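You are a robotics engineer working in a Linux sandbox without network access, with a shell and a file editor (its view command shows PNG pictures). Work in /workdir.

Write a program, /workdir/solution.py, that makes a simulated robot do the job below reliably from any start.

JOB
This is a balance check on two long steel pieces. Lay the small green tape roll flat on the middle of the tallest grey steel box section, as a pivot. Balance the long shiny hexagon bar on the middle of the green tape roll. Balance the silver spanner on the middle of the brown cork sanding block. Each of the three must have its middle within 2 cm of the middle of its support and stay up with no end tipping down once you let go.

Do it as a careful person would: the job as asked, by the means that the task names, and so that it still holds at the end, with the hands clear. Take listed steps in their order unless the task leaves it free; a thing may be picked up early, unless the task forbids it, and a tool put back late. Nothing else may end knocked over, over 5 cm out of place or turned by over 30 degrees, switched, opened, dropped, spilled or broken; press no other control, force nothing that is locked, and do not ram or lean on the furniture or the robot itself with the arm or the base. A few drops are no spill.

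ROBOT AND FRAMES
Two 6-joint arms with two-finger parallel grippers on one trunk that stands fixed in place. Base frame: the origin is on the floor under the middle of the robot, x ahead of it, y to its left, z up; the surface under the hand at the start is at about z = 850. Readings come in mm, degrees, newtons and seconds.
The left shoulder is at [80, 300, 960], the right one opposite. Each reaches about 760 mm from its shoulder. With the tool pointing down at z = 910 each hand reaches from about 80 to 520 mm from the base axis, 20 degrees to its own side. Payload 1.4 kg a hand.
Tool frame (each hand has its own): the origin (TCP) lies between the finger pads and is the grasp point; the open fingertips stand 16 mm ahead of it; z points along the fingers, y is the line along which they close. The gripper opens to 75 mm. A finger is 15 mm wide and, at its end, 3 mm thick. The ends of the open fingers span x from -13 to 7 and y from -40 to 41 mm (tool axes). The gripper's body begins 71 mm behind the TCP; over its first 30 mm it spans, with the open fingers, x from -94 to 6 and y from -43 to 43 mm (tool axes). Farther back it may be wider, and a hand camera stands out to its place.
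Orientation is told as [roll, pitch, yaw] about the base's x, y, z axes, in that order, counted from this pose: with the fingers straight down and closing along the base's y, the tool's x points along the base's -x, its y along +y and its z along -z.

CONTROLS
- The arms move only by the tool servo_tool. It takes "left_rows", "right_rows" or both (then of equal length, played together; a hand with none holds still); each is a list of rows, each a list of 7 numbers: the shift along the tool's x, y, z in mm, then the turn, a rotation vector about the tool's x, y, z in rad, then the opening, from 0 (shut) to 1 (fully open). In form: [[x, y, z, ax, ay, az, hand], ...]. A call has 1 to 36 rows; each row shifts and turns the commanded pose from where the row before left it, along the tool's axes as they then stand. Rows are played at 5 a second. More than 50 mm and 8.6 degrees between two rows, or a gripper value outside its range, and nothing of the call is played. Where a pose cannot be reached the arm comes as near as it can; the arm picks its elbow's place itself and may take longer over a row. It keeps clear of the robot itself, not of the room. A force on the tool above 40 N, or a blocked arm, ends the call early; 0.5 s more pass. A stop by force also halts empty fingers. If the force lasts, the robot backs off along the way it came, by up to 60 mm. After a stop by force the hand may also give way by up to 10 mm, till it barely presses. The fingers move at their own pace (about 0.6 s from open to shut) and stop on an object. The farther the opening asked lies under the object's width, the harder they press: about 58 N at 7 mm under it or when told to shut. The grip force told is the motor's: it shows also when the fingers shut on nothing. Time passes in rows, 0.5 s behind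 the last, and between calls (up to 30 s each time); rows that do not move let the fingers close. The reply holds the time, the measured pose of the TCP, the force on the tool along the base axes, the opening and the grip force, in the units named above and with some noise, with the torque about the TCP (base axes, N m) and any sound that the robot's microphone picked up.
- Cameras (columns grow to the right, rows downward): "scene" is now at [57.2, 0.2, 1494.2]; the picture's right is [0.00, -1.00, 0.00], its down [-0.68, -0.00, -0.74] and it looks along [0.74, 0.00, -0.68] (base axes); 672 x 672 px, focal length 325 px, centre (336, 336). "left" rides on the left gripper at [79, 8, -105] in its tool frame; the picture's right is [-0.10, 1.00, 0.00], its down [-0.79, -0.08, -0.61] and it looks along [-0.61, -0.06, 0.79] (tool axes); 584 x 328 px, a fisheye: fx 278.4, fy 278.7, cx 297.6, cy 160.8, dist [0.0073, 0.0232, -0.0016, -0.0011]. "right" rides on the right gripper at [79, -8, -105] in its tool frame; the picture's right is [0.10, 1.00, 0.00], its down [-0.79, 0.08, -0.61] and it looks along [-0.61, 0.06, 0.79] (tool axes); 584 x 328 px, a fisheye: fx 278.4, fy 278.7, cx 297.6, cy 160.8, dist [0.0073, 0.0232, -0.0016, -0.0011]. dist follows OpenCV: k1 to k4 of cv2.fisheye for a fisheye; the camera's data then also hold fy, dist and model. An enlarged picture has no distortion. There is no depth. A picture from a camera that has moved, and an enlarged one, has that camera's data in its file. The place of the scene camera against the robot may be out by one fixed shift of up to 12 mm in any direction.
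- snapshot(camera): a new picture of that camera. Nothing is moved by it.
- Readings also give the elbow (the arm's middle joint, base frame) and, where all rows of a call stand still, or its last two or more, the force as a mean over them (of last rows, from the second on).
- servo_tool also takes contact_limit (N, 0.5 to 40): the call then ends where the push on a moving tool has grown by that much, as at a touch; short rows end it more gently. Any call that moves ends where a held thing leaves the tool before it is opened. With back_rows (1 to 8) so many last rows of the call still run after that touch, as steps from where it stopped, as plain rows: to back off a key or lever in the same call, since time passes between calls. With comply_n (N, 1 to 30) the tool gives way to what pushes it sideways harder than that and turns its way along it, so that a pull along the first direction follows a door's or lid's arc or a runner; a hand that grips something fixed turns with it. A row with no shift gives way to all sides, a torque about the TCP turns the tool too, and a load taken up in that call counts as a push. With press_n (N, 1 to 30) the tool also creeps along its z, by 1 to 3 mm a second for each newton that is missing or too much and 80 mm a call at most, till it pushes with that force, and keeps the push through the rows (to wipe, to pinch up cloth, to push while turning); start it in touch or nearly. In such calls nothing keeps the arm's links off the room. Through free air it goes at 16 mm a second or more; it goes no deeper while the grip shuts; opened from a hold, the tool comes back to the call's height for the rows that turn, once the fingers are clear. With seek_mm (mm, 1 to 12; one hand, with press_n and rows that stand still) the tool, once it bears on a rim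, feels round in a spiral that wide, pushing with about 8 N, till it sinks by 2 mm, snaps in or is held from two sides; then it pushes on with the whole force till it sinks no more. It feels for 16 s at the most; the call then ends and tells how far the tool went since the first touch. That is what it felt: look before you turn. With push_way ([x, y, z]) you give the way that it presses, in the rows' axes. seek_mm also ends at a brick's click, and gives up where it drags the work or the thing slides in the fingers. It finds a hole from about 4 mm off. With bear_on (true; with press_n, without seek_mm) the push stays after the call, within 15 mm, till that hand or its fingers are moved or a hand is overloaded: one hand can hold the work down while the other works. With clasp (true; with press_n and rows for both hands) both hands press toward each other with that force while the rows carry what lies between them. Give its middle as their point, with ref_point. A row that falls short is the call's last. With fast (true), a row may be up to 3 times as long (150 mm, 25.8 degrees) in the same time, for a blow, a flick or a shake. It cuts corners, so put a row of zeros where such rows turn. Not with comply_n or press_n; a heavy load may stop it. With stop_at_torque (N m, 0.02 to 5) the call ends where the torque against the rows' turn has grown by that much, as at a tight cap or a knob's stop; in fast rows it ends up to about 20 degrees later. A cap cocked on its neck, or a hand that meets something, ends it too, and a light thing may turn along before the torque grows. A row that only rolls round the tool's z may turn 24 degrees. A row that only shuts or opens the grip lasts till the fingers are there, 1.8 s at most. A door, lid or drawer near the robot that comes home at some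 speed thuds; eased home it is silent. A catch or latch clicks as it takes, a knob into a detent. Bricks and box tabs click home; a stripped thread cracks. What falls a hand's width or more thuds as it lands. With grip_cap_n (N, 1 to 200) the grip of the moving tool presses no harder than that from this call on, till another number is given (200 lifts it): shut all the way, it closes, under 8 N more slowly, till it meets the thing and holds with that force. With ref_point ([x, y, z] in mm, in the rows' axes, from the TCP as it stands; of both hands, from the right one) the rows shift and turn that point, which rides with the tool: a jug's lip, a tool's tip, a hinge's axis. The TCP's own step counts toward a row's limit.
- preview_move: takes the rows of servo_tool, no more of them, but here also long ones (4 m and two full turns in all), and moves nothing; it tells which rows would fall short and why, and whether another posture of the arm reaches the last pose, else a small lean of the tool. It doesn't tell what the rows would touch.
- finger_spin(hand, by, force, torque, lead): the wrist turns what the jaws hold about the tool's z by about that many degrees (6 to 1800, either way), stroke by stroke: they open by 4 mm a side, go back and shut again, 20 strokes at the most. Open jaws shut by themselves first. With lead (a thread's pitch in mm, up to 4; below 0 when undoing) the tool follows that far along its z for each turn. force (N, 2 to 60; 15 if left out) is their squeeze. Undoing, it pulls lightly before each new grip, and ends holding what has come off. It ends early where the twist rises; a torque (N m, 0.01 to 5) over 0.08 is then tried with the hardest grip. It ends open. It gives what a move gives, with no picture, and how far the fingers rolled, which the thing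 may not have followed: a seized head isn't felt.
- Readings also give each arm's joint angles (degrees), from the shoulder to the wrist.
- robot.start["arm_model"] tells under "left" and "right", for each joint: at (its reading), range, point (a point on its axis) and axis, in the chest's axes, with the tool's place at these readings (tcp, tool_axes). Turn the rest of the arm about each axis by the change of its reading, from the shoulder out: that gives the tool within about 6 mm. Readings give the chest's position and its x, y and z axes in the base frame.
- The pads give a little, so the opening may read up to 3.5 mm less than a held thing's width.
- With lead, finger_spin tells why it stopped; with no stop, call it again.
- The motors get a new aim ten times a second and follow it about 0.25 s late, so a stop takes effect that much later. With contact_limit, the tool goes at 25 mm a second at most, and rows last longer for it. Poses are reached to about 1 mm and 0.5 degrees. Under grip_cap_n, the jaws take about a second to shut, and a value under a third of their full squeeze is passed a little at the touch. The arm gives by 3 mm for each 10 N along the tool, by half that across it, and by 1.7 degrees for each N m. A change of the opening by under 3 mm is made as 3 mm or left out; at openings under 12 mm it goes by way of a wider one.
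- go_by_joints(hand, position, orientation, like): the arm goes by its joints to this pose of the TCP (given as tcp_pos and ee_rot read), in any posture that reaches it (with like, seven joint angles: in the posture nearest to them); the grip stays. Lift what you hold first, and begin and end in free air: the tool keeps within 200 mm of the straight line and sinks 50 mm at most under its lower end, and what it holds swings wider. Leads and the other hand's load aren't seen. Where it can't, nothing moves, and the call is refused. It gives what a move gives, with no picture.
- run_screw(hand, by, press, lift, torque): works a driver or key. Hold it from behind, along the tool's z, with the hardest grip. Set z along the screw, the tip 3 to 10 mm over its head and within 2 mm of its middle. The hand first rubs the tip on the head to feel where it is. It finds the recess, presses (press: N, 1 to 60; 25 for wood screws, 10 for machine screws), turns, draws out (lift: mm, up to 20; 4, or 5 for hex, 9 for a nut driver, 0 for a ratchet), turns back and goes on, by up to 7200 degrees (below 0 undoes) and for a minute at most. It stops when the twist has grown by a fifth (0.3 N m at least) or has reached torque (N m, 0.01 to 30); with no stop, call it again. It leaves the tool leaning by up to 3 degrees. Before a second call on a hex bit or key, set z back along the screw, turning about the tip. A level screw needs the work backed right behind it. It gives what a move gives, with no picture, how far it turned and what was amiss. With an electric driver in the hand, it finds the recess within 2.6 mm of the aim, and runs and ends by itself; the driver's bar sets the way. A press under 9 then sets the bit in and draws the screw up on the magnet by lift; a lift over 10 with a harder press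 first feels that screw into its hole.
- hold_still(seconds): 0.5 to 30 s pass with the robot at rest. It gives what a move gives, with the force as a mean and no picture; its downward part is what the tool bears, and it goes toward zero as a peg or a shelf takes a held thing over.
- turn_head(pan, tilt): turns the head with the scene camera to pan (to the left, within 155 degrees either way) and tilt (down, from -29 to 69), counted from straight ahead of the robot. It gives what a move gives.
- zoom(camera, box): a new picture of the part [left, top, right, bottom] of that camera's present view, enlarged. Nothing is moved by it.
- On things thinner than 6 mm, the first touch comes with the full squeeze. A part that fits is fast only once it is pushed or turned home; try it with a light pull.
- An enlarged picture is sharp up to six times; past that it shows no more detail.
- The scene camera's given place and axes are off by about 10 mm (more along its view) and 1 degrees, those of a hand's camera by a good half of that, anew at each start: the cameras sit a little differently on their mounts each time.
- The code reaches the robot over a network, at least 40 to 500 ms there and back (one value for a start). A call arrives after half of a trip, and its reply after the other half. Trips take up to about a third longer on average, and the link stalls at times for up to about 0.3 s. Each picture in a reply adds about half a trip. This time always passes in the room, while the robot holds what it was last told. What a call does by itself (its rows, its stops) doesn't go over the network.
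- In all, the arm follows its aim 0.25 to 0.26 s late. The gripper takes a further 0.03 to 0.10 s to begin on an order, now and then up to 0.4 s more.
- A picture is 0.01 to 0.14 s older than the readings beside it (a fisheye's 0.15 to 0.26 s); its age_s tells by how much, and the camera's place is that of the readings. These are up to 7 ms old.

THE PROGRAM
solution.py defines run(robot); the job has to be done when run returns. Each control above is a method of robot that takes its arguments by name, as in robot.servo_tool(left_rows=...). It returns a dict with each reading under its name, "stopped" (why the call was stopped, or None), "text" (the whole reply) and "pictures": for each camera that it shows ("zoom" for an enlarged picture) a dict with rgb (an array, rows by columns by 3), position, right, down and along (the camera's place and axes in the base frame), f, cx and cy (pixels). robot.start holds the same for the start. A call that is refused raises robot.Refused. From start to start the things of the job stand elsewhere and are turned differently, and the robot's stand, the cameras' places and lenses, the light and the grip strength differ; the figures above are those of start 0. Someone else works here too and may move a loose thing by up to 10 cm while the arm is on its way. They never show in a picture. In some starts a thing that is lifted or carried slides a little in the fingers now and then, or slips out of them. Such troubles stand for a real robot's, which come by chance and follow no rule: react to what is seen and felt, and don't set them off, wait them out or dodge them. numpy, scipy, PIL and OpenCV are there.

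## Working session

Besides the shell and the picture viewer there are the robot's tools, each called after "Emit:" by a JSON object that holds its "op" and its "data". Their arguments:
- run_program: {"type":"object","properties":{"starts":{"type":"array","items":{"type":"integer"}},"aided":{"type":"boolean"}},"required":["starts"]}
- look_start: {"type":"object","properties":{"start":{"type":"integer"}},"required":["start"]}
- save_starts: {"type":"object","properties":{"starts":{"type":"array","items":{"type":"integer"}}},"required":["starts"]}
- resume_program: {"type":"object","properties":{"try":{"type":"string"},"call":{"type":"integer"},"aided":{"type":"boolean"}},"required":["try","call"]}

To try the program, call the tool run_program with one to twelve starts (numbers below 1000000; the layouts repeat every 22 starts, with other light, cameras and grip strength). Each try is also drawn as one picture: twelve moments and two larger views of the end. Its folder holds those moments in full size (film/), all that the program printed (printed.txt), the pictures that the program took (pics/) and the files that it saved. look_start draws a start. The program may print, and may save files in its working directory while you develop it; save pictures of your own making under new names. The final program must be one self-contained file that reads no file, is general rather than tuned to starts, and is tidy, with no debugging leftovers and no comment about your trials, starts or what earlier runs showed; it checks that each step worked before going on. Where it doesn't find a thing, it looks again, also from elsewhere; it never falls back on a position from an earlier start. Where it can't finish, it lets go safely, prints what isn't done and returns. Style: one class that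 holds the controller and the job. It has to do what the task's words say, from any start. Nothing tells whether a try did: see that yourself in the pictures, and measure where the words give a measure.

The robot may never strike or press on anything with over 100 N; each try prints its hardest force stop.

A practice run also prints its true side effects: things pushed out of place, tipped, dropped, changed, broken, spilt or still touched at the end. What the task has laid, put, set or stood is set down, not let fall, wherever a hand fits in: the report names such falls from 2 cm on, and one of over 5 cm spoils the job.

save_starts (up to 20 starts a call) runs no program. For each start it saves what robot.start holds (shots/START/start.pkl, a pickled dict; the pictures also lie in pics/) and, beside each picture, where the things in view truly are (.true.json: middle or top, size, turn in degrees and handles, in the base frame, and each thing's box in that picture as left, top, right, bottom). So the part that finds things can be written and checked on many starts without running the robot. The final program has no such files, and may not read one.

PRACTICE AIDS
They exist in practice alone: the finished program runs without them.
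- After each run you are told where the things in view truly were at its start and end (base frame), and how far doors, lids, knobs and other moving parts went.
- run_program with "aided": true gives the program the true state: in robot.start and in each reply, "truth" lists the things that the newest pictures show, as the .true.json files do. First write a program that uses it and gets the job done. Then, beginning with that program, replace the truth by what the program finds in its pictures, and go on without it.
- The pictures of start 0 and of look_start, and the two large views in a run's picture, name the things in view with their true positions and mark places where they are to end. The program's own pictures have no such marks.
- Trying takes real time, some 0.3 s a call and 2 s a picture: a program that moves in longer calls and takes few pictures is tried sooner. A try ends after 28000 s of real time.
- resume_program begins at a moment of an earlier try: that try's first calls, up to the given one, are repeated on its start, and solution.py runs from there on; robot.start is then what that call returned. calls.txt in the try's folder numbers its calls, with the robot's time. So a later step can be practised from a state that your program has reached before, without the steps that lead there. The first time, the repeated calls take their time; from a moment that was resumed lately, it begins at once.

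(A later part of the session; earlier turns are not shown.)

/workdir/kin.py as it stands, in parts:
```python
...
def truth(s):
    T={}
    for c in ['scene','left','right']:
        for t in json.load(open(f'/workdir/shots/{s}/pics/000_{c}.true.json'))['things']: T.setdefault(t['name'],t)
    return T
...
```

```bash
cd /workdir && cat dev_cal3.py dev_cal4.py dev_cal5.py dev_cal6.py; ls runs runs/007_start0 runs/005_start0 view
```

```text
from dev_cal2 import *
def mosaic(sv,fix,z=850):
    M=np.zeros(SH+(3,),np.uint8); mM=np.zeros(SH,bool)
    for v in sv:
        o,m=ortho(fixed(v,fix),z,X0,Y0,SH); M[m]=o[m]; mM|=m
    return M,mM
def holecal(sv,fix,gx,gy,extra=[]):
    for it in range(2):
        obs=list(extra)
        for v in sv:
            w=fixed(v,fix); o,m=ortho(w,850,gx-60,-700,(420,1400)); g=cv2.GaussianBlur(cv2.cvtColor(o,cv2.COLOR_RGB2GRAY).astype(np.float32),(0,0),1)
            T=np.ones((41,41),np.float32); cv2.circle(T,(20,20),14,0,-1); r=cv2.matchTemplate(g,T,cv2.TM_CCOEFF_NORMED)
            for a in range(3):
                for y in range(-600+gy,600,100):
                    i,j=40+a*100,y+680; R=38 if it==0 else 6
                    if not m[i+20-30:i+20+30,j+20-30:j+20+30].all(): continue
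                    _,s,_,(b,c)=cv2.minMaxLoc(r[i-R:i+R,j-R:j+R])
                    if s>0.8: obs.append(([gx+a*100,y,850],w,project(w,np.array([gx+a*100+c-R,y+b-R,850.])),v))
        f=lambda x:np.r_[np.concatenate([drop(fixed(v,x),uv,P[2])[:2]-P[:2] for P,w,uv,v in obs]),x/30]
        s=least_squares(f,fix,loss='soft_l1'); fix=s.x
    print('holes',len(obs),np.round(fix,1),np.abs(s.fun[:-6]).mean())
    return fix
if __name__=='__main__':
    log=pickle.load(open('runs/005_start0/log.pkl','rb'))
    V=[(tag,view(p,k if k!='zoom' else 'scene')) for tag,rep,last in log for k,p in rep.get('pictures',{}).items()]
    cal=[v for t,v in V if t=='cal']; sv=[v for t,v in V if t=='survey']; sv=[sv[0],sv[2],sv[1]]
    fix=holecal(sv,np.zeros(6),700,0,[([452,-259,869],None,project(sv[2],np.array([452+16.6,-259+9.2,869])),sv[2])]*3)
    M,mM=mosaic(sv,fix); B=tex(M); ims=[]
    for v in cal+[v for t,v in V if t.startswith('hover') and v['cam']!='scene']:
        x=np.zeros(6)
        for reach,scales in ((40,(8,3,1.5)),(10,(3,1.5)),(6,(1.,0.6))):
            w=fixed(v,x); o,m=ortho(w,850,X0,Y0,SH); i,j=np.mgrid[:SH[0],:SH[1]]; m&=np.hypot(i+X0-w['pos'][0],j+Y0-w['pos'][1])<1.7*(w['pos'][2]-850)
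            p=match(tex(o),m,B,mM,reach,half=16,step=12)
            if len(p)<5: break
            a=project(w,np.c_[p[:,:2]+[X0,Y0],np.full(len(p),850)]); b=p[:,2:4]+[X0,Y0]
            for sc in scales:
                s=least_squares(lambda x:np.r_[(drop(fixed(v,x),a,850)[:,:2]-b).ravel(),x/20],x,loss='cauchy',f_scale=sc); x=s.x
        r=np.linalg.norm(s.fun[:-6].reshape(-1,2),axis=1)
        print(v['cam'],len(r),(r<1).sum(),np.round(np.median(r),2),np.round(x,1))
        o=ortho(fixed(v,x),850,X0,Y0,SH)[0]; j=int(v['pos'][1]-Y0); j=np.clip(j-250,0,900)
        ims.append(np.dstack([cv2.cvtColor(o,cv2.COLOR_RGB2GRAY)]+[cv2.cvtColor(M,cv2.COLOR_RGB2GRAY)]*2)[100:500,j:j+500][::-1,::-1])
    cv2.imwrite('view/a.png',np.vstack([np.hstack(ims[:3]),np.hstack(ims[4:7])])[...,::-1])
from dev_cal3 import *
def fitview(v,B,mM,x=None):
    x=np.zeros(6) if x is None else x
    for reach,scales in ((40,(8,3,1.5)),(10,(3,1.5)),(5,(1.,0.6))):
        w=fixed(v,x); o,m=ortho(w,850,X0,Y0,SH); i,j=np.mgrid[:SH[0],:SH[1]]; m&=np.hypot(i+X0-w['pos'][0],j+Y0-w['pos'][1])<2.0*(w['pos'][2]-850)
        p=match(tex(o),m,B,mM,reach,half=16,step=12)
        if len(p)<20: return None
        a=project(w,np.c_[p[:,:2]+[X0,Y0],np.full(len(p),850)]); b=p[:,2:4]+[X0,Y0]
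        for sc in scales:
            s=least_squares(lambda x:np.r_[(drop(fixed(v,x),a,850)[:,:2]-b).ravel(),x/20],x,loss='cauchy',f_scale=sc); x=s.x
    r=np.linalg.norm(s.fun[:-6].reshape(-1,2),axis=1); k=r<1
    return x,a[k],b[k],len(r)
if __name__=='__main__':
    log=pickle.load(open('runs/005_start0/log.pkl','rb'))
    sv=[view(rep['pictures']['zoom'],'scene') for tag,rep,last in log if tag=='survey']; sv=[sv[0],sv[2],sv[1]]
    M,mM=mosaic(sv,np.array([10.4,1.9,-15.2,10.3,2.9,7.2])); B=tex(M); out=[]
    for tag,rep,last in log:
        for h,pp in rep.get('pictures',{}).items():
            if h not in('left','right'): continue
            v=view(pp,h); r=fitview(v,B,mM)
            if r is None or len(r[1])<0.6*r[3]: continue
            R=Rot.from_euler('xyz',last[h+'_ee_rot'],degrees=True).as_matrix()@np.diag([-1,1,-1]); p=np.array(last[h+'_tcp_pos'])
            w=fixed(v,r[0]); D=w['axes'].T@v['axes']; rv=np.degrees(Rot.from_matrix(D).as_rotvec()); dp=w['pos']+D@(p-v['pos'])-p
            print(h[0],tag[:12].ljust(12),len(r[1]),'q',np.round(last[h+'_joint angles']),'rot world',np.round(rv,1),'tool',np.round(R.T@rv,1),'dTCP world',np.round(dp,1),'tool',np.round(R.T@dp,1))
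            out.append((h,v,last,r))
    pickle.dump((log[0][1],out),open('view/views5.pkl','wb'))
from dev_cal3 import *
st,out=pickle.load(open('view/views7.pkl','rb'))
J=[0,1,3,4,5,6]
def fk(m,q):
    R=np.eye(3); t=np.zeros(3)
    for k in J:
        Q=Rot.from_rotvec(np.array(m['axis'][k])/np.linalg.norm(m['axis'][k])*np.radians(q[k]-m['at'][k])).as_matrix(); c=np.array(m['point'][k])+[0,0,960]
        t=t+R@(c-Q@c); R=R@Q
    return R,t
def true_view(v,m,q,x):
    R,t=fk(m,q); dq=np.zeros(7); dq[J]=x[6:12]+x[18:24]*(np.array(q)-m['at'])[J]/100; R2,t2=fk(m,np.array(q)+dq)
    Q=Rot.from_rotvec(np.radians(x[15:18])).as_matrix(); b=np.array(m['point'][0])+[0,0,960]; R2=Q@R2; t2=Q@(t2-b)+b+x[12:15]
    D=R2@R.T
    return fixed(dict(v,pos=t2+D@(v['pos']-t),axes=v['axes']@D.T),x[:6]),D,t2-D@t
log=pickle.load(open('runs/007_start0/log.pkl','rb'))
for h in('left','right'):
    m=st['arm_model'][h]; O=[o for o in out if o[0]==h]; z=[1e-3]
    for name,pr in (('j+m+shift',[8,8,12,8,8,8]+[3]*6+[15]*3+z*9),('+baserot',[8,8,12,8,8,8]+[3]*6+[15]*3+[1]*3+z*6),('+scale',[8,8,12,8,8,8]+[3]*6+[15]*3+z*3+[2]*6)):
        res=lambda x:[(drop(true_view(v,m,last[h+'_joint angles'],x)[0],r[1][::8],850)[:,:2]-r[2][::8]) for _,v,last,r in O]
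        x=least_squares(lambda x:np.r_[np.concatenate([a.ravel()/np.sqrt(len(a))*3 for a in res(x)]),x/pr],np.zeros(24),x_scale=pr).x
        print(h,name,'mount',np.round(x[:6],1),'dq',np.round(x[6:12],2),'shift',np.round(x[12:15],1),np.round(x[15:],2),'\n   rms',np.round([np.sqrt((a*a).sum(1).mean()) for a in res(x)],1))
        if name=='j+m+shift':
            for _,v,last,r in O[::4]:
                w,D,t=true_view(v,m,last[h+'_joint angles'],x); p=np.array(last[h+'_tcp_pos']); print('     ',p,np.round(D@p+t-p,1))
            for tag,rep,last in log:
                if tag in('heldpic','jaw') and last[h+'_opening']>10 and last[h+'_opening']<20:
                    c=[t for t in rep['truth'] if t['name']=='hexagon bar'][0]; w,D,t=true_view(v,m,last[h+'_joint angles'],x); p=np.array(last[h+'_tcp_pos']); R=Rot.from_euler('xyz',last[h+'_ee_rot'],degrees=True).as_matrix()@np.diag([-1,1,-1])
                    print('   bar in tool: read',np.round(R.T@(c['centre']-p),1),'model',np.round((D@R).T@(c['centre']-D@p-t),1))
from dev_cal4 import *
log=pickle.load(open('runs/007_start0/log.pkl','rb'))
sv=[view(rep['pictures']['zoom'],'scene') for tag,rep,last in log if tag=='survey']
M,mM=mosaic(sv,np.array([10.4,1.9,-15.2,10.3,2.9,7.2])); B=tex(M); out=[]
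for tag,rep,last in log:
    for h,pp in rep.get('pictures',{}).items():
        if h not in('left','right'): continue
        v=view(pp,h); r=fitview(v,B,mM)
        if r is None or len(r[1])<0.6*r[3]: continue
        R=Rot.from_euler('xyz',last[h+'_ee_rot'],degrees=True).as_matrix()@np.diag([-1,1,-1]); p=np.array(last[h+'_tcp_pos'])
        w=fixed(v,r[0]); D=w['axes'].T@v['axes']; rv=np.degrees(Rot.from_matrix(D).as_rotvec()); dp=w['pos']+D@(p-v['pos'])-p
        print(h[0],len(r[1]),'q',np.round(last[h+'_joint angles']).astype(int)[[0,1,3,4,5,6]],'rotW',np.round(rv,1),'T',np.round(R.T@rv,1),'dW',np.round(dp,1),'T',np.round(R.T@dp,1))
        out.append((h,v,last,r))
pickle.dump((log[0][1],out),open('view/views7.pkl','wb'))
runs:
003_start0
004_start0
005_start0
006_start0
007_start0

runs/005_start0:
calls.txt
film
film.png
log.pkl
pics
printed.txt
solution.py

runs/007_start0:
calls.txt
film
film.png
log.pkl
pics
printed.txt
solution.py

view:
a.png
b.png
c.png
m0.png
m1.png
m2.png
m3.png
views5.pkl
views7.pkl
x5.npy
```

View /workdir/runs/005_start0/film.png

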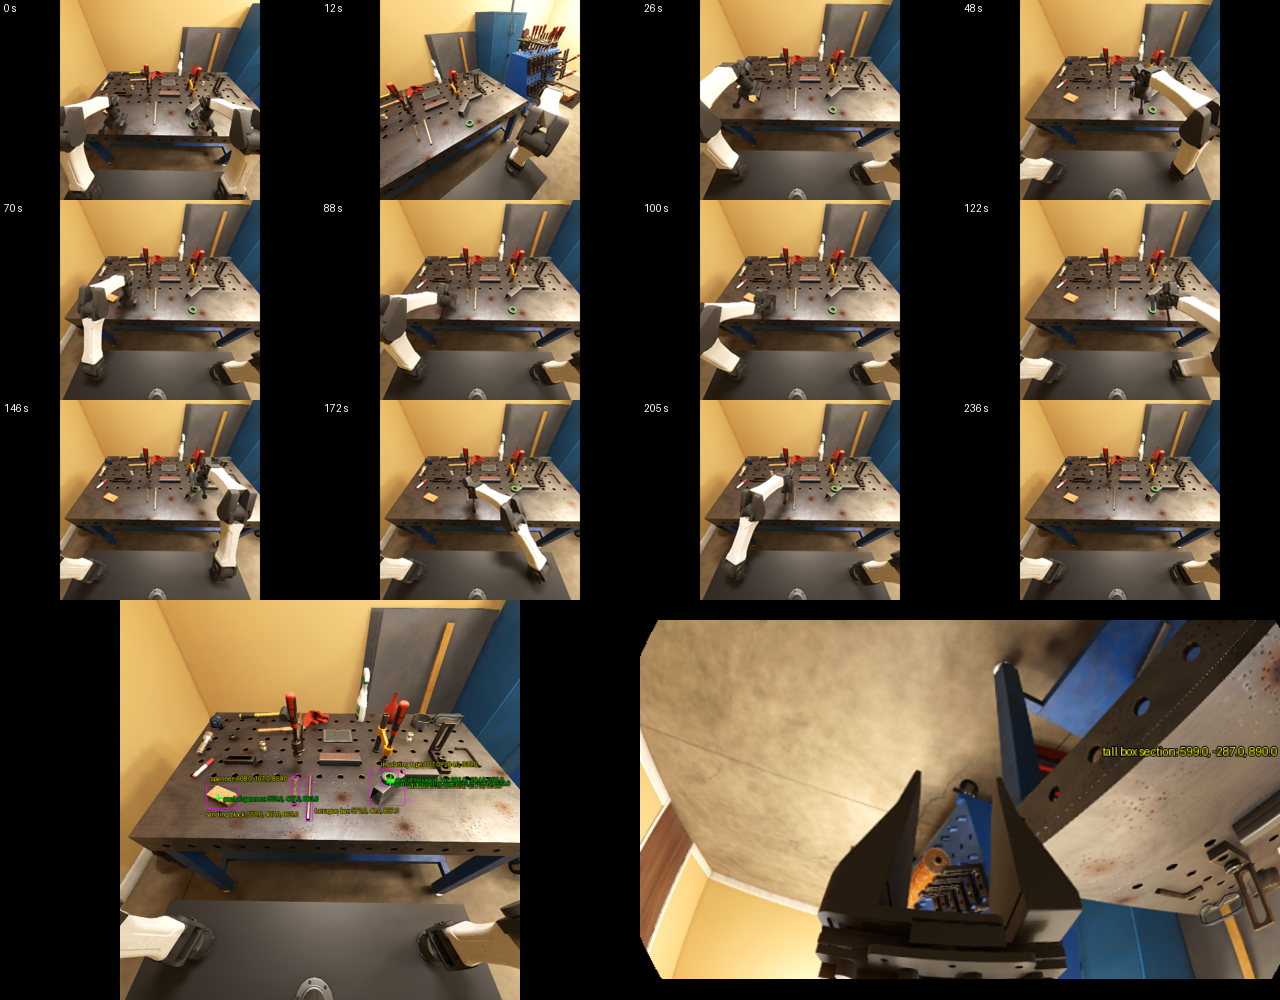

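View /workdir/view/m0.png

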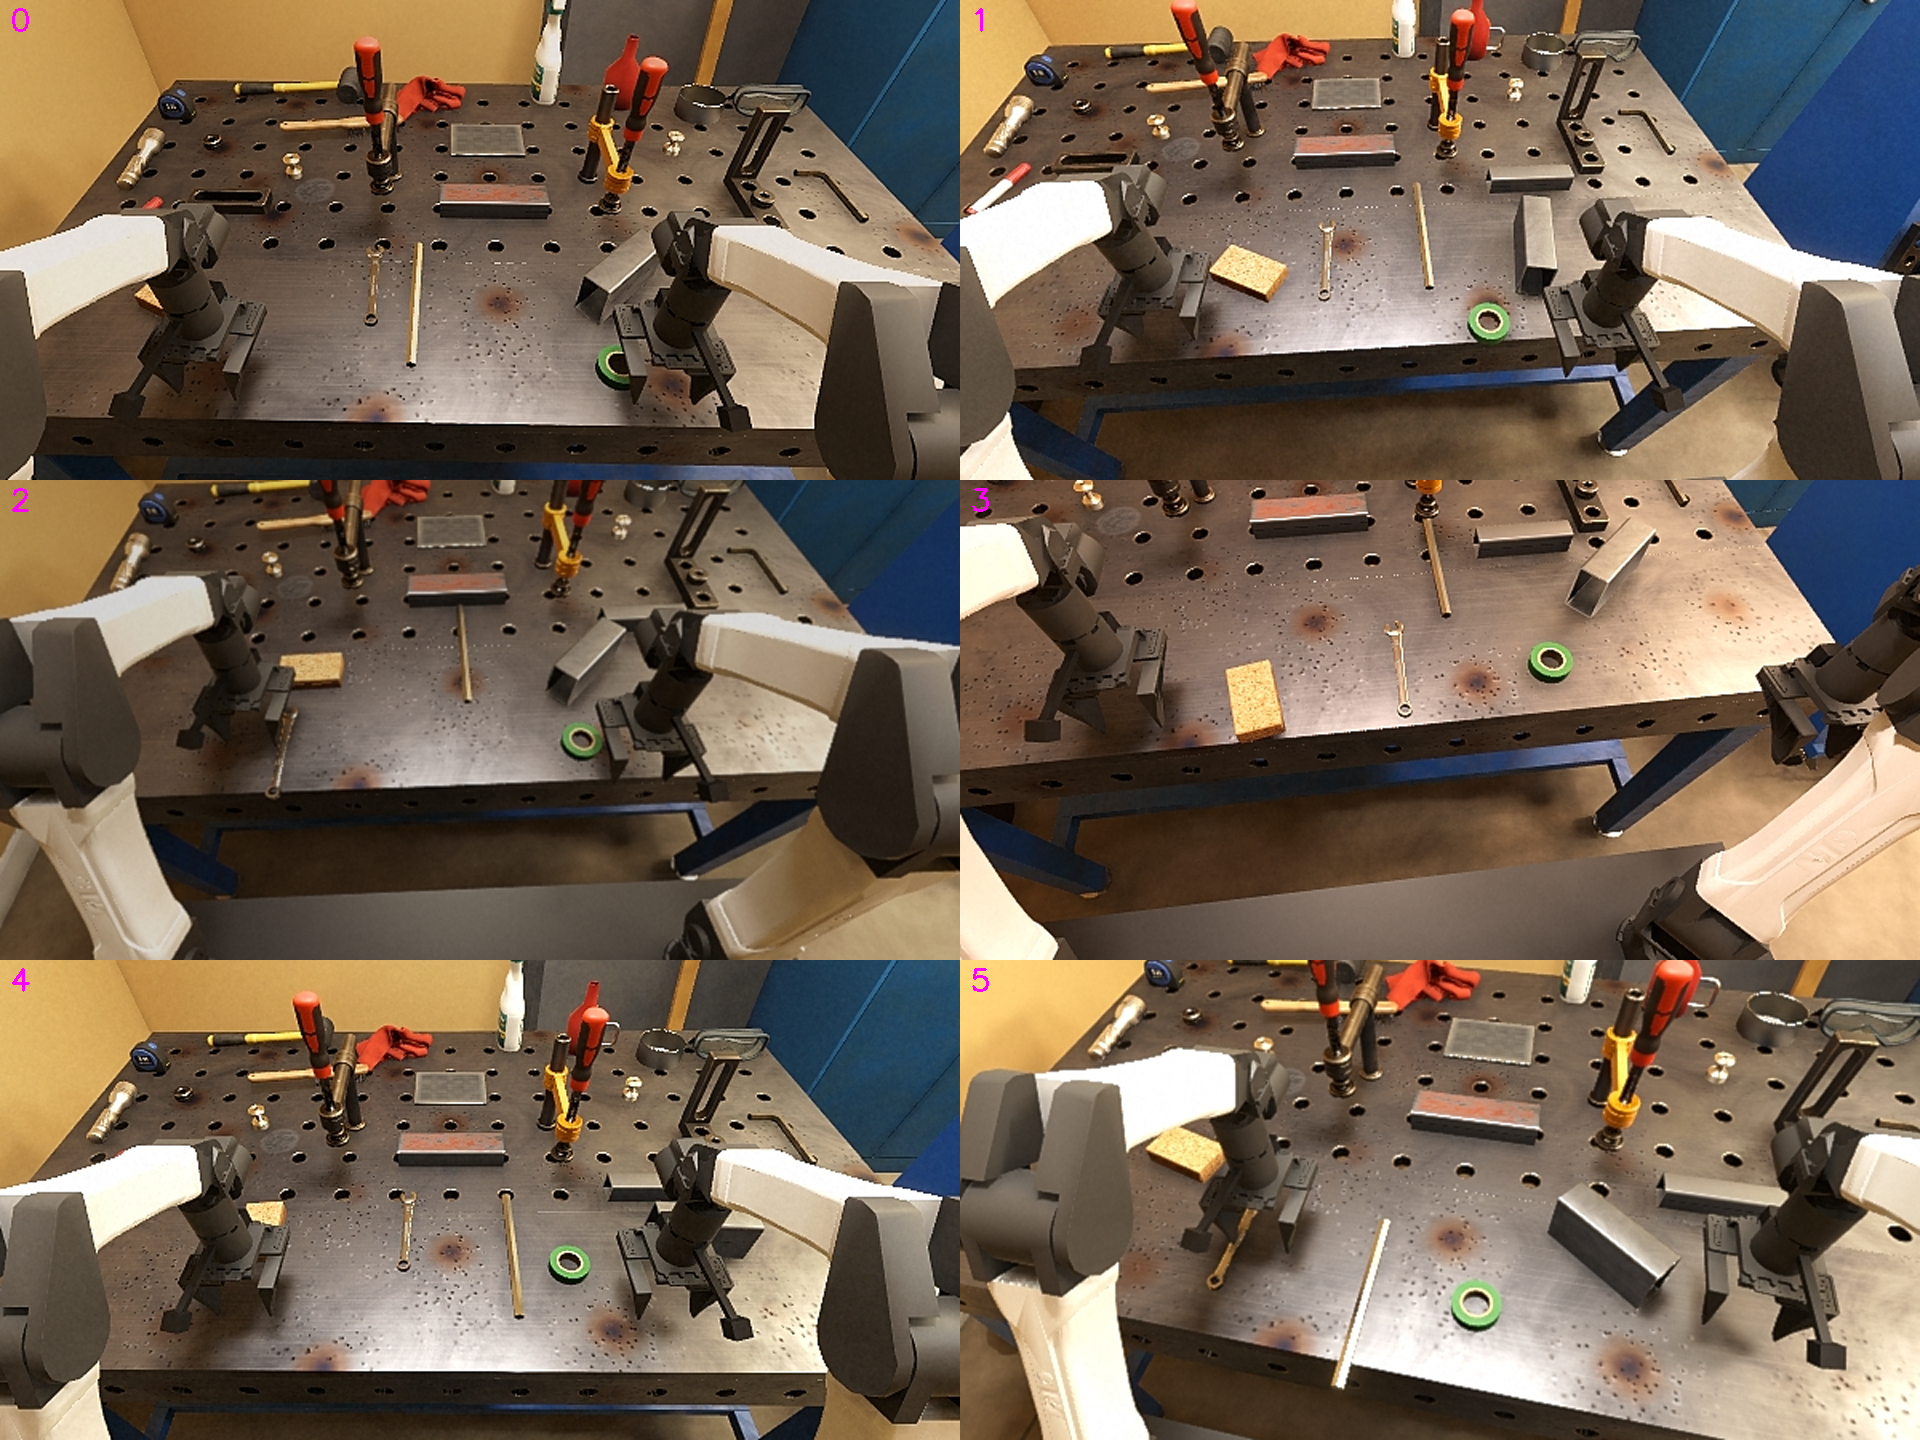

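```bash
cd /workdir && cat dev_list.py; python - <<'E'
from kin import *
for s in range(22):
    T=truth(s)
    print(s,' | '.join('%s %s %d'%(n[:5],np.round(T[n]['centre'][:2]).astype(int).tolist(),T[n]['yaw']) if n in T else n[:5]+' --' for n in ('insulating tape','tall box section','hexagon bar','spanner','sanding block','square tube','wide box section')))
print(json.dumps(truth(0),indent=0)[:200]); 
for n,t in truth(0).items(): print(n,t['centre'],t['size'],t.get('yaw'))
E
```

```text
import json,pickle,sys
for s in range(40):
    T={}
    for c in ['scene','left','right']:
        for t in json.load(open(f'shots/{s}/pics/000_{c}.true.json'))['things']:
            T.setdefault(t['name'],t)
    st=pickle.load(open(f'shots/{s}/start.pkl','rb'))
    print(s,'L',st['left_tcp_pos'],'R',st['right_tcp_pos'],'chest',st['chest position'],st['head pan, tilt'], st['pictures']['scene']['f'])
    for n in ['insulating tape','tall box section','hexagon bar','spanner','sanding block']:
        t=T.get(n)
        print('    ',n,t and (t['centre'],t['size'],t['yaw'],t['tilt']))
    print('      others:',[(n,[int(v) for v in t['centre']]) for n,t in T.items() if n not in ['insulating tape','tall box section','hexagon bar','spanner','sanding block'] and 'clamp' not in n])
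0 insul [452, -259] 129 | tall  [599, -287] -47 | hexag [572, 36] 0 | spann [609, 107] 4 | sandi [559, 407] -115 | squar [700, -460] -90 | wide  --
1 insul [395, -173] -174 | tall  [521, -269] -11 | hexag [587, -89] 0 | spann [542, 83] 0 | sandi [510, 207] 63 | squar [700, -310] -90 | wide  --
2 insul [383, -233] -114 | tall  [528, -264] 135 | hexag [593, -54] 0 | spann [393, 258] 0 | sandi [548, 227] 92 | squar [650, -410] -90 | wide  --
3 insul [447, -294] 134 | tall  [598, -425] 132 | hexag [676, -156] 0 | spann [469, -71] 0 | sandi [426, 137] 10 | squar -- | wide  --
4 insul [489, -185] -24 | tall  [535, -395] -94 | hexag [518, -98] 0 | spann [567, 77] 0 | sandi [551, 318] 5 | squar [650, -360] -90 | wide  --
5 insul [370, 5] -143 | tall  [475, -151] 50 | hexag [356, 147] 0 | spann [415, 346] 0 | sandi [541, 482] 74 | squar [600, -310] -90 | wide  [700, 50] -90
6 insul [456, -254] 175 | tall  [564, -136] 161 | hexag [469, 73] 0 | spann [495, 23] 0 | sandi [419, 166] 17 | squar [650, -310] -90 | wide  [750, 50] -90
7 insul [536, -192] -156 | tall  [569, -340] 162 | hexag [556, -80] 0 | spann [515, 126] 0 | sandi [604, 303] -159 | squar [750, -510] -90 | wide  --
8 insul [488, -188] 24 | tall  [540, -370] 11 | hexag [547, -21] 0 | spann [650, 135] 0 | sandi [612, 331] 52 | squar [700, -260] -90 | wide  --
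9 insul [385, -217] -172 | tall  [490, -141] -116 | hexag [511, 27] 0 | spann [505, 186] 0 | sandi [551, 271] -148 | squar [650, -310] -90 | wide  [750, 50] -90
10 insul [583, -153] -8 | tall  [624, -345] -83 | hexag [532, -84] 0 | spann [631, 136] 0 | sandi [469, 308] 87 | squar [750, -410] -90 | wide  --
11 insul [425, -41] -47 | tall  [550, -137] 124 | hexag [463, 164] 0 | spann [366, 274] 0 | sandi [546, 446] -82 | squar [600, -310] -90 | wide  [700, 50] -90
12 insul [436, -91] -113 | tall  [590, -56] 101 | hexag [525, 64] 0 | spann [394, 210] 0 | sandi [536, 384] 83 | squar [650, -310] -90 | wide  [750, 50] -90
13 insul [448, -300] 109 | tall  [566, -322] 72 | hexag [466, 36] 0 | spann [487, 226] 0 | sandi [474, 338] -112 | squar -- | wide  [750, 150] -90
14 insul [343, -289] 0 | tall  [509, -457] -116 | hexag [563, -211] 0 | spann [481, -69] 0 | sandi [576, 134] 137 | squar [600, -360] -90 | wide  --
15 insul [464, -1] 72 | tall  [579, 81] 1 | hexag [498, 175] 0 | spann [518, 286] 0 | sandi [462, 466] 25 | squar [650, -360] -90 | wide  --
16 insul [452, -154] -8 | tall  [668, -135] 76 | hexag [512, -17] 0 | spann [398, 219] 0 | sandi [480, 328] -160 | squar [650, -360] -90 | wide  --
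17 insul [440, -342] -120 | tall  [461, -187] 154 | hexag [542, -16] 0 | spann [562, 72] 0 | sandi [403, 206] -155 | squar -- | wide  [750, 100] -90
18 insul [443, -66] 72 | tall  [590, -110] 46 | hexag [492, 107] 0 | spann [449, 246] 0 | sandi [418, 429] -34 | squar [700, -260] -90 | wide  [800, 100] -90
19 insul [466, 177] 4 | tall  [597, 30] -33 | hexag [606, 250] 0 | spann [555, 392] 0 | sandi [539, 586] 4 | squar [650, -310] -90 | wide  [750, 50] -90
20 insul [367, -201] 29 | tall  [543, -162] 169 | hexag [431, -23] 0 | spann [478, 210] 0 | sandi [433, 373] -7 | squar [650, -310] -90 | wide  [750, 50] -90
21 insul [433, -177] -75 | tall  [579, -200] 65 | hexag [493, -6] 0 | spann [464, 192] 0 | sandi [529, 325] -141 | squar [700, -310] -90 | wide  --
{
"insulating tape": {
"name": "insulating tape",
"centre": [
452.0,
-259.0,
859.0
],
"size": [
62.0,
62.0,
19.0
],
"yaw": 129.0,
"tilt": 0,
"foot_top_z": [
850.0,
869.0
],
"box": [
432,
406,
454,
434
insulating tape [452.0, -259.0, 859.0] [62.0, 62.0, 19.0] 129.0
tall box section [599.0, -287.0, 890.0] [150.0, 50.0, 80.0] -47.0
spanner [609.0, 107.0, 854.0] [174.0, 30.0, 9.0] 4.0
sanding block [559.0, 407.0, 865.0] [110.0, 62.0, 30.0] -115.0
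hexagon bar [572.0, 36.0, 858.0] [240.0, 14.0, 16.0] 0.0
square tube [700.0, -460.0, 870.0] [160.0, 40.0, 40.0] -90.0Traceback (most recent call last):
  File "<stdin>", line 6, in <module>
KeyError: 'size'
```

```bash
cd /workdir && df -h . | tail -1; cut -c1-190 runs/006_start0/printed.txt | head -150
```

```text
/dev/vda        252G  1.8G   80G   3% /
    hold t 1.3 at [395.8 299.3 886.5] err [ 0.  -0.2 -0.1] [0. 0. 0.] F [0.4, -0.6, 0.4] T [0.02, 0.0, -0.02]
move l t 2.9 at [397.1 301.1 975. ] err [ 1.3  1.6 -5. ] [ 0.1  0.8 -0.2]  F [-4.5, -1.2, -4.1] o 75.1 0.1 m 20 []
    hold t 4.4 at [396.7 301.4 975.8] err [ 0.9  1.9 -4.2] [ 0.1  0.8 -0.2] F [0.7, -0.5, -1.4] T [0.01, 0.01, 0.04]
    hold t 5.9 at [396.7 301.4 975.8] err [ 0.9  1.9 -4.2] [ 0.1  0.8 -0.2] F [2.5, 0.1, -0.7] T [-0.03, 0.01, 0.02]
    hold t 7.4 at [396.7 301.4 975.8] err [ 0.9  1.9 -4.2] [ 0.1  0.8 -0.2] F [2.1, -0.3, -0.4] T [0.01, -0.02, 0.0]
    hold t 8.9 at [396.7 301.4 975.8] err [ 0.9  1.9 -4.2] [ 0.1  0.8 -0.2] F [1.9, 0.2, -1.8] T [0.0, 0.0, 0.02]
move l t 10.7 at [469.6 233.9 901.5] err [-0.4  3.9  1.5] [ 0.  -0.3  0.1]  F [-10.2, 2.9, -3.3] o 75.1 0.2 m 13 []
    hold t 12.2 at [469.7 233.8 901.5] err [-0.3  3.8  1.5] [ 0.  -0.4  0.1] F [-7.4, 1.1, -1.1] T [0.01, -0.03, -0.01]
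    hold t 13.7 at [469.7 233.8 901.5] err [-0.3  3.8  1.5] [ 0.  -0.4  0.1] F [-6.9, 1.5, -2.5] T [-0.01, -0.05, -0.02]
    hold t 15.2 at [469.7 233.8 901.5] err [-0.3  3.8  1.5] [ 0.  -0.4  0.1] F [-6.7, 2.1, -1.4] T [0.0, -0.06, -0.01]
move l t 17.2 at [470.8 230.9 877. ] err [ 0.8  0.9 -3. ] [ 0.1  0.5 -0.1]  F [6.4, -0.5, -0.6] o 75.1 0.0 m 61 []
    hold t 18.6 at [470.7 230.9 876.8] err [ 0.7  0.9 -3.2] [ 0.   0.6 -0.1] F [4.3, -1.2, 0.3] T [-0.02, 0.06, 0.01]
    hold t 20.1 at [470.7 230.9 876.8] err [ 0.7  0.9 -3.2] [ 0.   0.6 -0.1] F [4.6, 0.0, -0.5] T [-0.02, 0.07, -0.08]
move l t 21.4 at [469.7 230.7 874.7] err [-0.3  0.7 -1.3] [ 0.1  0.6 -0.2]  F [3.9, -0.7, 0.1] o 75.1 0.2 m 61 []
    hold t 22.9 at [469.7 230.7 874.7] err [-0.3  0.7 -1.3] [ 0.1  0.6 -0.2] F [3.4, 0.2, 0.2] T [-0.04, 0.06, -0.05]
    hold t 24.4 at [469.7 230.7 874.7] err [-0.3  0.7 -1.3] [ 0.1  0.6 -0.2] F [2.8, -1.4, -0.4] T [-0.03, 0.06, -0.04]
move l t 26.4 at [474.2 230.6 878.7] err [1.2 0.6 2.7] [0. 0. 0.]  F [-3.8, 1.0, -0.6] o 75.1 0.0 m 62 []
    hold t 28.0 at [474.4 230.5 879. ] err [1.4 0.5 3. ] [-0.1 -0.1 -0.1] F [-4.1, 1.2, -0.4] T [-0.02, -0.01, 0.01]
    hold t 29.5 at [474.4 230.5 879. ] err [1.4 0.5 3. ] [-0.1 -0.1 -0.1] F [-3.2, 1.2, -0.4] T [-0.02, -0.02, -0.03]
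move l t 30.7 at [474.4 231.1 879.2] err [ 4.4 -0.9  1.2] [-0.1 -0.1  0. ]  F [3.1, -0.5, 0.2] o 75.1 0.0 m 61 []
    hold t 32.2 at [474.3 231.3 879. ] err [ 4.3 -0.7  1. ] [-0.1 -0.1  0. ] F [2.3, -1.4, 0.2] T [-0.02, -0.05, 0.04]
    hold t 33.6 at [474.3 231.3 879. ] err [ 4.3 -0.7  1. ] [-0.1 -0.1  0. ] F [3.9, -0.5, 0.3] T [0.0, -0.02, -0.02]
move l t 35.9 at [603.6 230.3 953.6] err [3.6 0.3 3.6] [ 0.1 -0.4 -0. ]  F [-9.0, 0.3, -2.6] o 75.1 0.0 m 42 []
    hold t 37.3 at [603.6 230.3 953.8] err [3.6 0.3 3.8] [ 0.1 -0.4 -0. ] F [-3.1, -0.3, -0.4] T [0.03, -0.01, 0.0]
    hold t 38.8 at [603.6 230.3 953.8] err [3.6 0.3 3.8] [ 0.1 -0.4 -0. ] F [-2.8, -0.8, -0.2] T [0.0, -0.01, -0.01]
    hold t 40.4 at [603.6 230.3 953.8] err [3.6 0.3 3.8] [ 0.1 -0.4 -0. ] F [-2.5, -0.6, -0.2] T [0.02, -0.03, 0.01]
move l t 42.8 at [622.4 228.8 898.7] err [ 2.4 -1.2  8.7] [ 0.1 -0.3  0.1]  F [-6.2, 0.8, -0.3] o 75.1 0.1 m 47 []
    hold t 44.3 at [622.4 228.7 898.8] err [ 2.4 -1.3  8.8] [ 0.1 -0.3  0.1] F [-3.0, 0.1, 0.7] T [0.03, 0.04, 0.05]
    hold t 45.8 at [622.4 228.7 898.8] err [ 2.4 -1.3  8.8] [ 0.1 -0.3  0.1] F [-2.9, -0.1, 0.4] T [0.05, 0.05, -0.01]
    hold t 47.3 at [622.4 228.7 898.8] err [ 2.4 -1.3  8.8] [ 0.1 -0.3  0.1] F [-3.1, -0.5, 0.9] T [0.04, 0.09, 0.06]
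move l t 49.3 at [623.7 228.5 892.1] err [ 3.7 -1.5 12.1] [ 0.  -0.8  0.1]  F [-0.7, -0.6, 1.8] o 75.1 0.0 m 51 []
    hold t 50.9 at [623.7 228.5 892.1] err [ 3.7 -1.5 12.1] [ 0.  -0.8  0.1] F [-1.0, -0.2, 2.5] T [0.03, 0.03, -0.02]
move l t 52.4 at [624.2 228.5 886.1] err [ 4.2 -1.5 11.1] [ 0.  -0.7  0.1]  F [-0.1, 0.0, 1.5] o 75.1 0.2 m 52 []
    hold t 54.0 at [624.2 228.6 886.1] err [ 4.2 -1.4 11.1] [ 0.  -0.7  0.1] F [-0.6, -0.8, 1.5] T [0.02, 0.04, 0.02]
move l t 55.4 at [624.2 228.7 883.8] err [ 4.2 -1.3 11.8] [ 0.  -0.8  0.1]  F [-0.3, 0.3, 2.8] o 75.1 0.1 m 53 []
    hold t 56.9 at [624.2 228.7 883.8] err [ 4.2 -1.3 11.8] [ 0.  -0.8  0.1] F [-0.9, -1.1, 2.5] T [0.03, 0.05, 0.02]
move l t 58.0 at [624.4 228.7 882.4] err [ 4.4 -1.3 12.4] [ 0.  -0.8  0.1]  F [0.2, -0.3, 1.9] o 75.1 0.0 m 54 []
    hold t 59.5 at [624.4 228.7 882.4] err [ 4.4 -1.3 12.4] [ 0.  -0.8  0.1] F [-0.5, -1.1, 2.4] T [0.01, 0.09, 0.01]
move l t 60.7 at [623.7 228.6 877.5] err [ 3.7 -1.4  9.5] [ 0.  -0.6  0. ]  F [2.0, -0.7, 1.9] o 75.1 0.0 m 54 []
    hold t 62.2 at [623.7 228.7 877.4] err [ 3.7 -1.3  9.4] [ 0.  -0.6  0. ] F [-0.3, -0.3, 1.9] T [0.03, 0.08, 0.03]
move l t 63.4 at [623.7 228.5 876.2] err [ 3.7 -1.5 10.2] [ 0.  -0.7  0.1]  F [-0.4, -0.4, 2.7] o 75.1 0.1 m 55 []
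    hold t 64.9 at [623.7 228.5 876.2] err [ 3.7 -1.5 10.2] [ 0.  -0.7  0.1] F [-0.3, -1.2, 2.4] T [0.01, 0.08, 0.0]
move l t 66.1 at [623.7 228.9 875.3] err [ 3.7 -1.1 11.3] [ 0.  -0.7  0.1]  F [0.4, -0.8, 2.1] o 75.1 0.0 m 55 []
    hold t 67.6 at [623.7 228.9 875.4] err [ 3.7 -1.1 11.4] [ 0.  -0.7  0.1] F [0.0, 0.0, 2.3] T [0.02, 0.08, 0.04]
move l t 68.8 at [622.5 229.  871.8] err [ 2.5 -1.   9.8] [ 0.  -0.5  0. ]  F [-0.4, -0.2, 1.7] o 75.1 0.1 m 56 []
    hold t 70.3 at [622.5 229.  871.8] err [ 2.5 -1.   9.8] [ 0.  -0.5  0. ] F [0.9, 0.3, 1.6] T [0.0, 0.06, 0.02]
move l t 71.5 at [622.7 228.9 870.1] err [ 2.7 -1.1 10.1] [ 0.  -0.6  0.1]  F [0.5, -0.1, 1.6] o 75.1 0.1 m 56 []
    hold t 73.0 at [622.7 228.9 870.1] err [ 2.7 -1.1 10.1] [ 0.  -0.6  0.1] F [-0.3, -0.6, 1.4] T [0.05, 0.05, 0.02]
move l t 74.2 at [622.9 228.9 869.7] err [ 2.9 -1.1 11.7] [ 0.  -0.8  0.1]  F [1.1, 0.8, 2.5] o 75.1 0.1 m 57 []
    hold t 75.7 at [622.9 228.9 869.8] err [ 2.9 -1.1 11.8] [ 0.  -0.8  0.1] F [0.3, -0.6, 2.1] T [0.05, 0.04, 0.03]
move l t 77.7 at [472.8 233.5 898.3] err [ 2.8  3.5 -1.7] [ 0.4  0.5 -0.2]  F [4.3, 0.8, -0.5] o 75.1 0.0 m 13 []
    hold t 79.2 at [472.7 233.7 898.3] err [ 2.7  3.7 -1.7] [ 0.4  0.6 -0.2] F [-0.2, 0.9, -0.9] T [0.02, -0.02, -0.04]
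    hold t 80.7 at [472.7 233.7 898.3] err [ 2.7  3.7 -1.7] [ 0.4  0.6 -0.2] F [-0.7, 0.7, -0.1] T [0.0, 0.01, -0.02]
move l t 84.3 at [473.5 231.2 879.4] err [3.5 1.2 4.4] [ 0.3 -0.  -0.2]  F [3.4, -0.4, 0.4] o 75.1 0.0 m 18 []
    hold t 85.8 at [473.5 231.2 879.3] err [3.5 1.2 4.3] [ 0.3 -0.  -0.2] F [2.3, -0.2, 0.3] T [0.07, 0.04, 0.0]
move l t 87.4 at [473.3 231.4 875.8] err [3.3 1.4 5.8] [ 0.3 -0.2 -0.1]  F [5.9, -0.7, 1.7] o 75.1 0.1 m 19 []
    hold t 88.9 at [473.2 231.4 875.7] err [3.2 1.4 5.7] [ 0.3 -0.1 -0.1] F [2.3, -0.4, 1.3] T [0.03, 0.04, -0.05]
move l t 90.0 at [473.5 231.3 875.1] err [3.5 1.3 7.1] [ 0.3 -0.2 -0.2]  F [-2.4, 0.2, 1.1] o 75.1 0.1 m 20 []
    hold t 91.5 at [473.5 231.3 875.2] err [3.5 1.3 7.2] [ 0.3 -0.2 -0.2] F [-1.5, 0.6, -0.4] T [0.06, 0.03, -0.07]
move l t 92.7 at [475.3 231.  874.3] err [5.3 1.  8.3] [ 0.2 -0.6 -0.2]  F [4.7, -0.3, 1.3] o 75.1 0.1 m 20 []
    hold t 94.2 at [474.6 231.2 873.8] err [4.6 1.2 7.8] [ 0.2 -0.5 -0.1] F [0.9, 0.5, 1.1] T [0.06, 0.03, 0.0]
move l t 96.5 at [472.8 231.2 867.2] err [2.8 1.2 3.2] [ 0.2 -0.7 -0.2]  F [7.3, 1.0, 4.1] o 74.8 0.0 m 21 []
    hold t 98.0 at [472.8 231.2 867.1] err [2.8 1.2 3.1] [ 0.2 -0.7 -0.2] F [6.9, 0.2, 3.7] T [-0.14, 0.02, 0.0]
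move l t 99.2 at [472.8 231.2 866.9] err [2.8 1.2 4.9] [ 0.2 -0.7 -0.2]  F [9.0, 0.4, 6.5] o 74.8 0.1 m 21 []
    hold t 100.7 at [472.8 231.2 867. ] err [2.8 1.2 5. ] [ 0.2 -0.7 -0.2] F [8.9, -0.7, 6.3] T [-0.16, 0.12, 0.0]
move l t 102.0 at [472.8 231.2 866.9] err [2.8 1.2 6.9] [ 0.2 -0.8 -0.2]  F [9.5, 0.5, 7.7] o 74.8 0.0 m 21 []
    hold t 103.5 at [472.8 231.2 866.9] err [2.8 1.2 6.9] [ 0.2 -0.8 -0.2] F [8.8, 0.7, 7.2] T [-0.17, 0.1, 0.04]
move l t 105.8 at [469.5 228.4 882.9] err [-0.5 -1.6 -7.1] [-0.5  0.8  0.1]  F [5.7, -0.7, 0.0] o 75.1 0.1 m 45 []
    hold t 107.4 at [469.5 228.3 882.7] err [-0.5 -1.7 -7.3] [-0.5  0.9  0.1] F [4.3, -0.3, -0.6] T [-0.03, 0.02, 0.0]
    hold t 108.9 at [469.5 228.3 882.7] err [-0.5 -1.7 -7.3] [-0.5  0.9  0.1] F [5.0, 0.6, 0.2] T [-0.03, 0.04, -0.01]
move l t 110.8 at [470.4 228.2 880.8] err [ 0.4 -1.8  0.8] [-0.7 -0.   0.1]  F [1.0, 0.4, 1.5] o 75.1 0.2 m 44 []
    hold t 112.3 at [470.4 228.2 880.8] err [ 0.4 -1.8  0.8] [-0.7 -0.   0.1] F [0.4, 0.4, 1.4] T [-0.09, 0.08, -0.03]
move l t 113.7 at [470.  228.4 877. ] err [ 0.  -1.6  0. ] [-0.6 -0.1  0.2]  F [0.1, 0.1, 2.2] o 75.1 0.1 m 43 []
    hold t 115.2 at [470.  228.4 877.1] err [ 0.  -1.6  0.1] [-0.6 -0.1  0.2] F [1.5, -0.1, 2.7] T [-0.03, 0.1, -0.02]
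move l t 116.6 at [471.  228.3 874.3] err [ 1.  -1.7  0.3] [-0.6 -0.1  0.1]  F [0.0, 1.0, 2.3] o 75.1 0.1 m 43 []
    hold t 118.1 at [470.9 228.3 874.4] err [ 0.9 -1.7  0.4] [-0.6 -0.1  0.1] F [0.0, -0.1, 2.2] T [-0.05, 0.08, 0.01]
move l t 119.5 at [470.4 228.1 872. ] err [ 0.4 -1.9  0. ] [-0.4 -0.2  0.2]  F [2.1, 0.7, 2.1] o 75.1 0.0 m 43 []
    hold t 121.0 at [470.4 228.  871.9] err [ 0.4 -2.  -0.1] [-0.4 -0.2  0.2] F [0.2, 1.1, 2.9] T [-0.02, 0.13, -0.03]
move l t 122.2 at [471.1 228.1 870.4] err [ 1.1 -1.9  0.4] [-0.5 -0.3  0.2]  F [0.7, 0.1, 1.8] o 75.1 0.1 m 42 []
    hold t 123.8 at [471.1 228.1 870.5] err [ 1.1 -1.9  0.5] [-0.5 -0.3  0.2] F [0.8, 0.8, 1.4] T [0.0, 0.05, -0.06]
move l t 125.0 at [469.9 228.8 868.7] err [-0.1 -1.2  0.7] [-0.4 -0.3  0.2]  F [0.8, -0.5, 2.3] o 75.1 0.1 m 42 []
    hold t 126.5 at [470.3 228.6 868.2] err [ 0.3 -1.4  0.2] [-0.4 -0.3  0.2] F [0.7, 0.0, 1.7] T [-0.01, 0.05, 0.0]
move l t 127.7 at [470.5 228.8 865.8] err [ 0.5 -1.2 -0.2] [-0.4 -0.3  0.2]  F [-1.5, 0.3, 1.8] o 75.1 0.2 m 42 []
    hold t 129.1 at [470.4 228.7 865.9] err [ 0.4 -1.3 -0.1] [-0.4 -0.3  0.2] F [-0.1, -0.8, 1.4] T [-0.03, 0.1, 0.0]
move l t 130.3 at [470.  228.2 863.1] err [ 0.  -1.8 -0.9] [-0.4 -0.3  0.2]  F [0.8, 0.4, 2.3] o 75.1 0.1 m 42 []
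    hold t 131.8 at [470.  228.2 863.2] err [ 0.  -1.8 -0.8] [-0.4 -0.3  0.2] F [0.3, 1.0, 2.4] T [0.01, 0.08, -0.01]
move l t 133.4 at [466.1 228.6 896.2] err [-3.9 -1.4 -3.8] [ 0.2 -0.2 -0.2]  F [-7.8, 1.0, -1.4] o 75.1 0.2 m 60 []
    hold t 134.9 at [465.9 228.6 896.1] err [-4.1 -1.4 -3.9] [ 0.2 -0.1 -0.2] F [-3.8, 0.9, -0.8] T [0.02, -0.1, -0.03]
    hold t 136.4 at [465.9 228.6 896.1] err [-4.1 -1.4 -3.9] [ 0.2 -0.1 -0.2] F [-3.0, -0.4, -0.5] T [0.07, -0.06, -0.04]
move l t 138.2 at [470.6 227.5 881.1] err [ 0.6 -2.5  1.1] [ 0.1 -0.5 -0. ]  F [0.1, -1.1, 3.6] o 75.1 0.0 m 61 []
    hold t 139.7 at [470.5 227.4 881.3] err [ 0.5 -2.6  1.3] [ 0.1 -0.5 -0. ] F [0.3, -1.0, 1.8] T [0.05, 0.05, -0.04]
    hold t 141.2 at [470.5 227.4 881.3] err [ 0.5 -2.6  1.3] [ 0.1 -0.5 -0. ] F [0.3, 0.0, 1.7] T [0.08, 0.04, 0.04]
move l t 145.2 at [470.5 227.1 863.1] err [ 0.5 -2.9 13.1] [-0.  -0.5 -0.2]  F [-1.5, 0.5, 9.4] o 74.8 0.0 m 58 []
    hold t 146.7 at [470.5 227.1 863.1] err [ 0.5 -2.9 13.1] [-0.  -0.5 -0.2] F [-2.2, 0.4, 9.9] T [-0.33, 0.02, -0.12]
    hold t 148.3 at [470.5 227.1 863.1] err [ 0.5 -2.9 13.1] [-0.  -0.5 -0.2] F [-1.1, 0.7, 8.7] T [-0.26, 0.09, -0.12]
time: 145.2
left_tcp_pos: [470.5, 227.1, 863.1]
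left_ee_rot: [0.0, -30.5, -0.2]
left_contact_force: [-1.5, 0.5, 9.4]
left_wrist_torque: [-0.34, 0.05, -0.11]
left_opening: 74.8
left_grasp_force: 0.0
left_joint angles: [11.3, 19.9, 0.0, 111.1, 19.0, 95.7, 9.6]
left_elbow: [167.9, 278.1, 1208.0]
right_tcp_pos: [396.2, -301.0, 884.0]
right_ee_rot: [0.3, 0.2, 0.0]
right_contact_force: [0.5, 0.2, 0.3]
right_wrist_torque: [0.02, -0.01, 0.02]
right_opening: 75.1
right_grasp_force: 0.2
right_joint angles: [-0.3, 26.8, 0.0, 93.4, 60.0, 89.7, -0.3]
right_elbow: [199.0, -301.0, 1195.9]
left joints allow a turn about the tool's z of: [130.0, -110.0]
chest position: [-0.1, -0.0, 960.0]
chest axes: [[1.0, 0.0, 0.0003], [0.0, 1.0, 0.0], [-0.0003, 0.0, 1.0]]
head pan, tilt: [0.1, 42.5]
```

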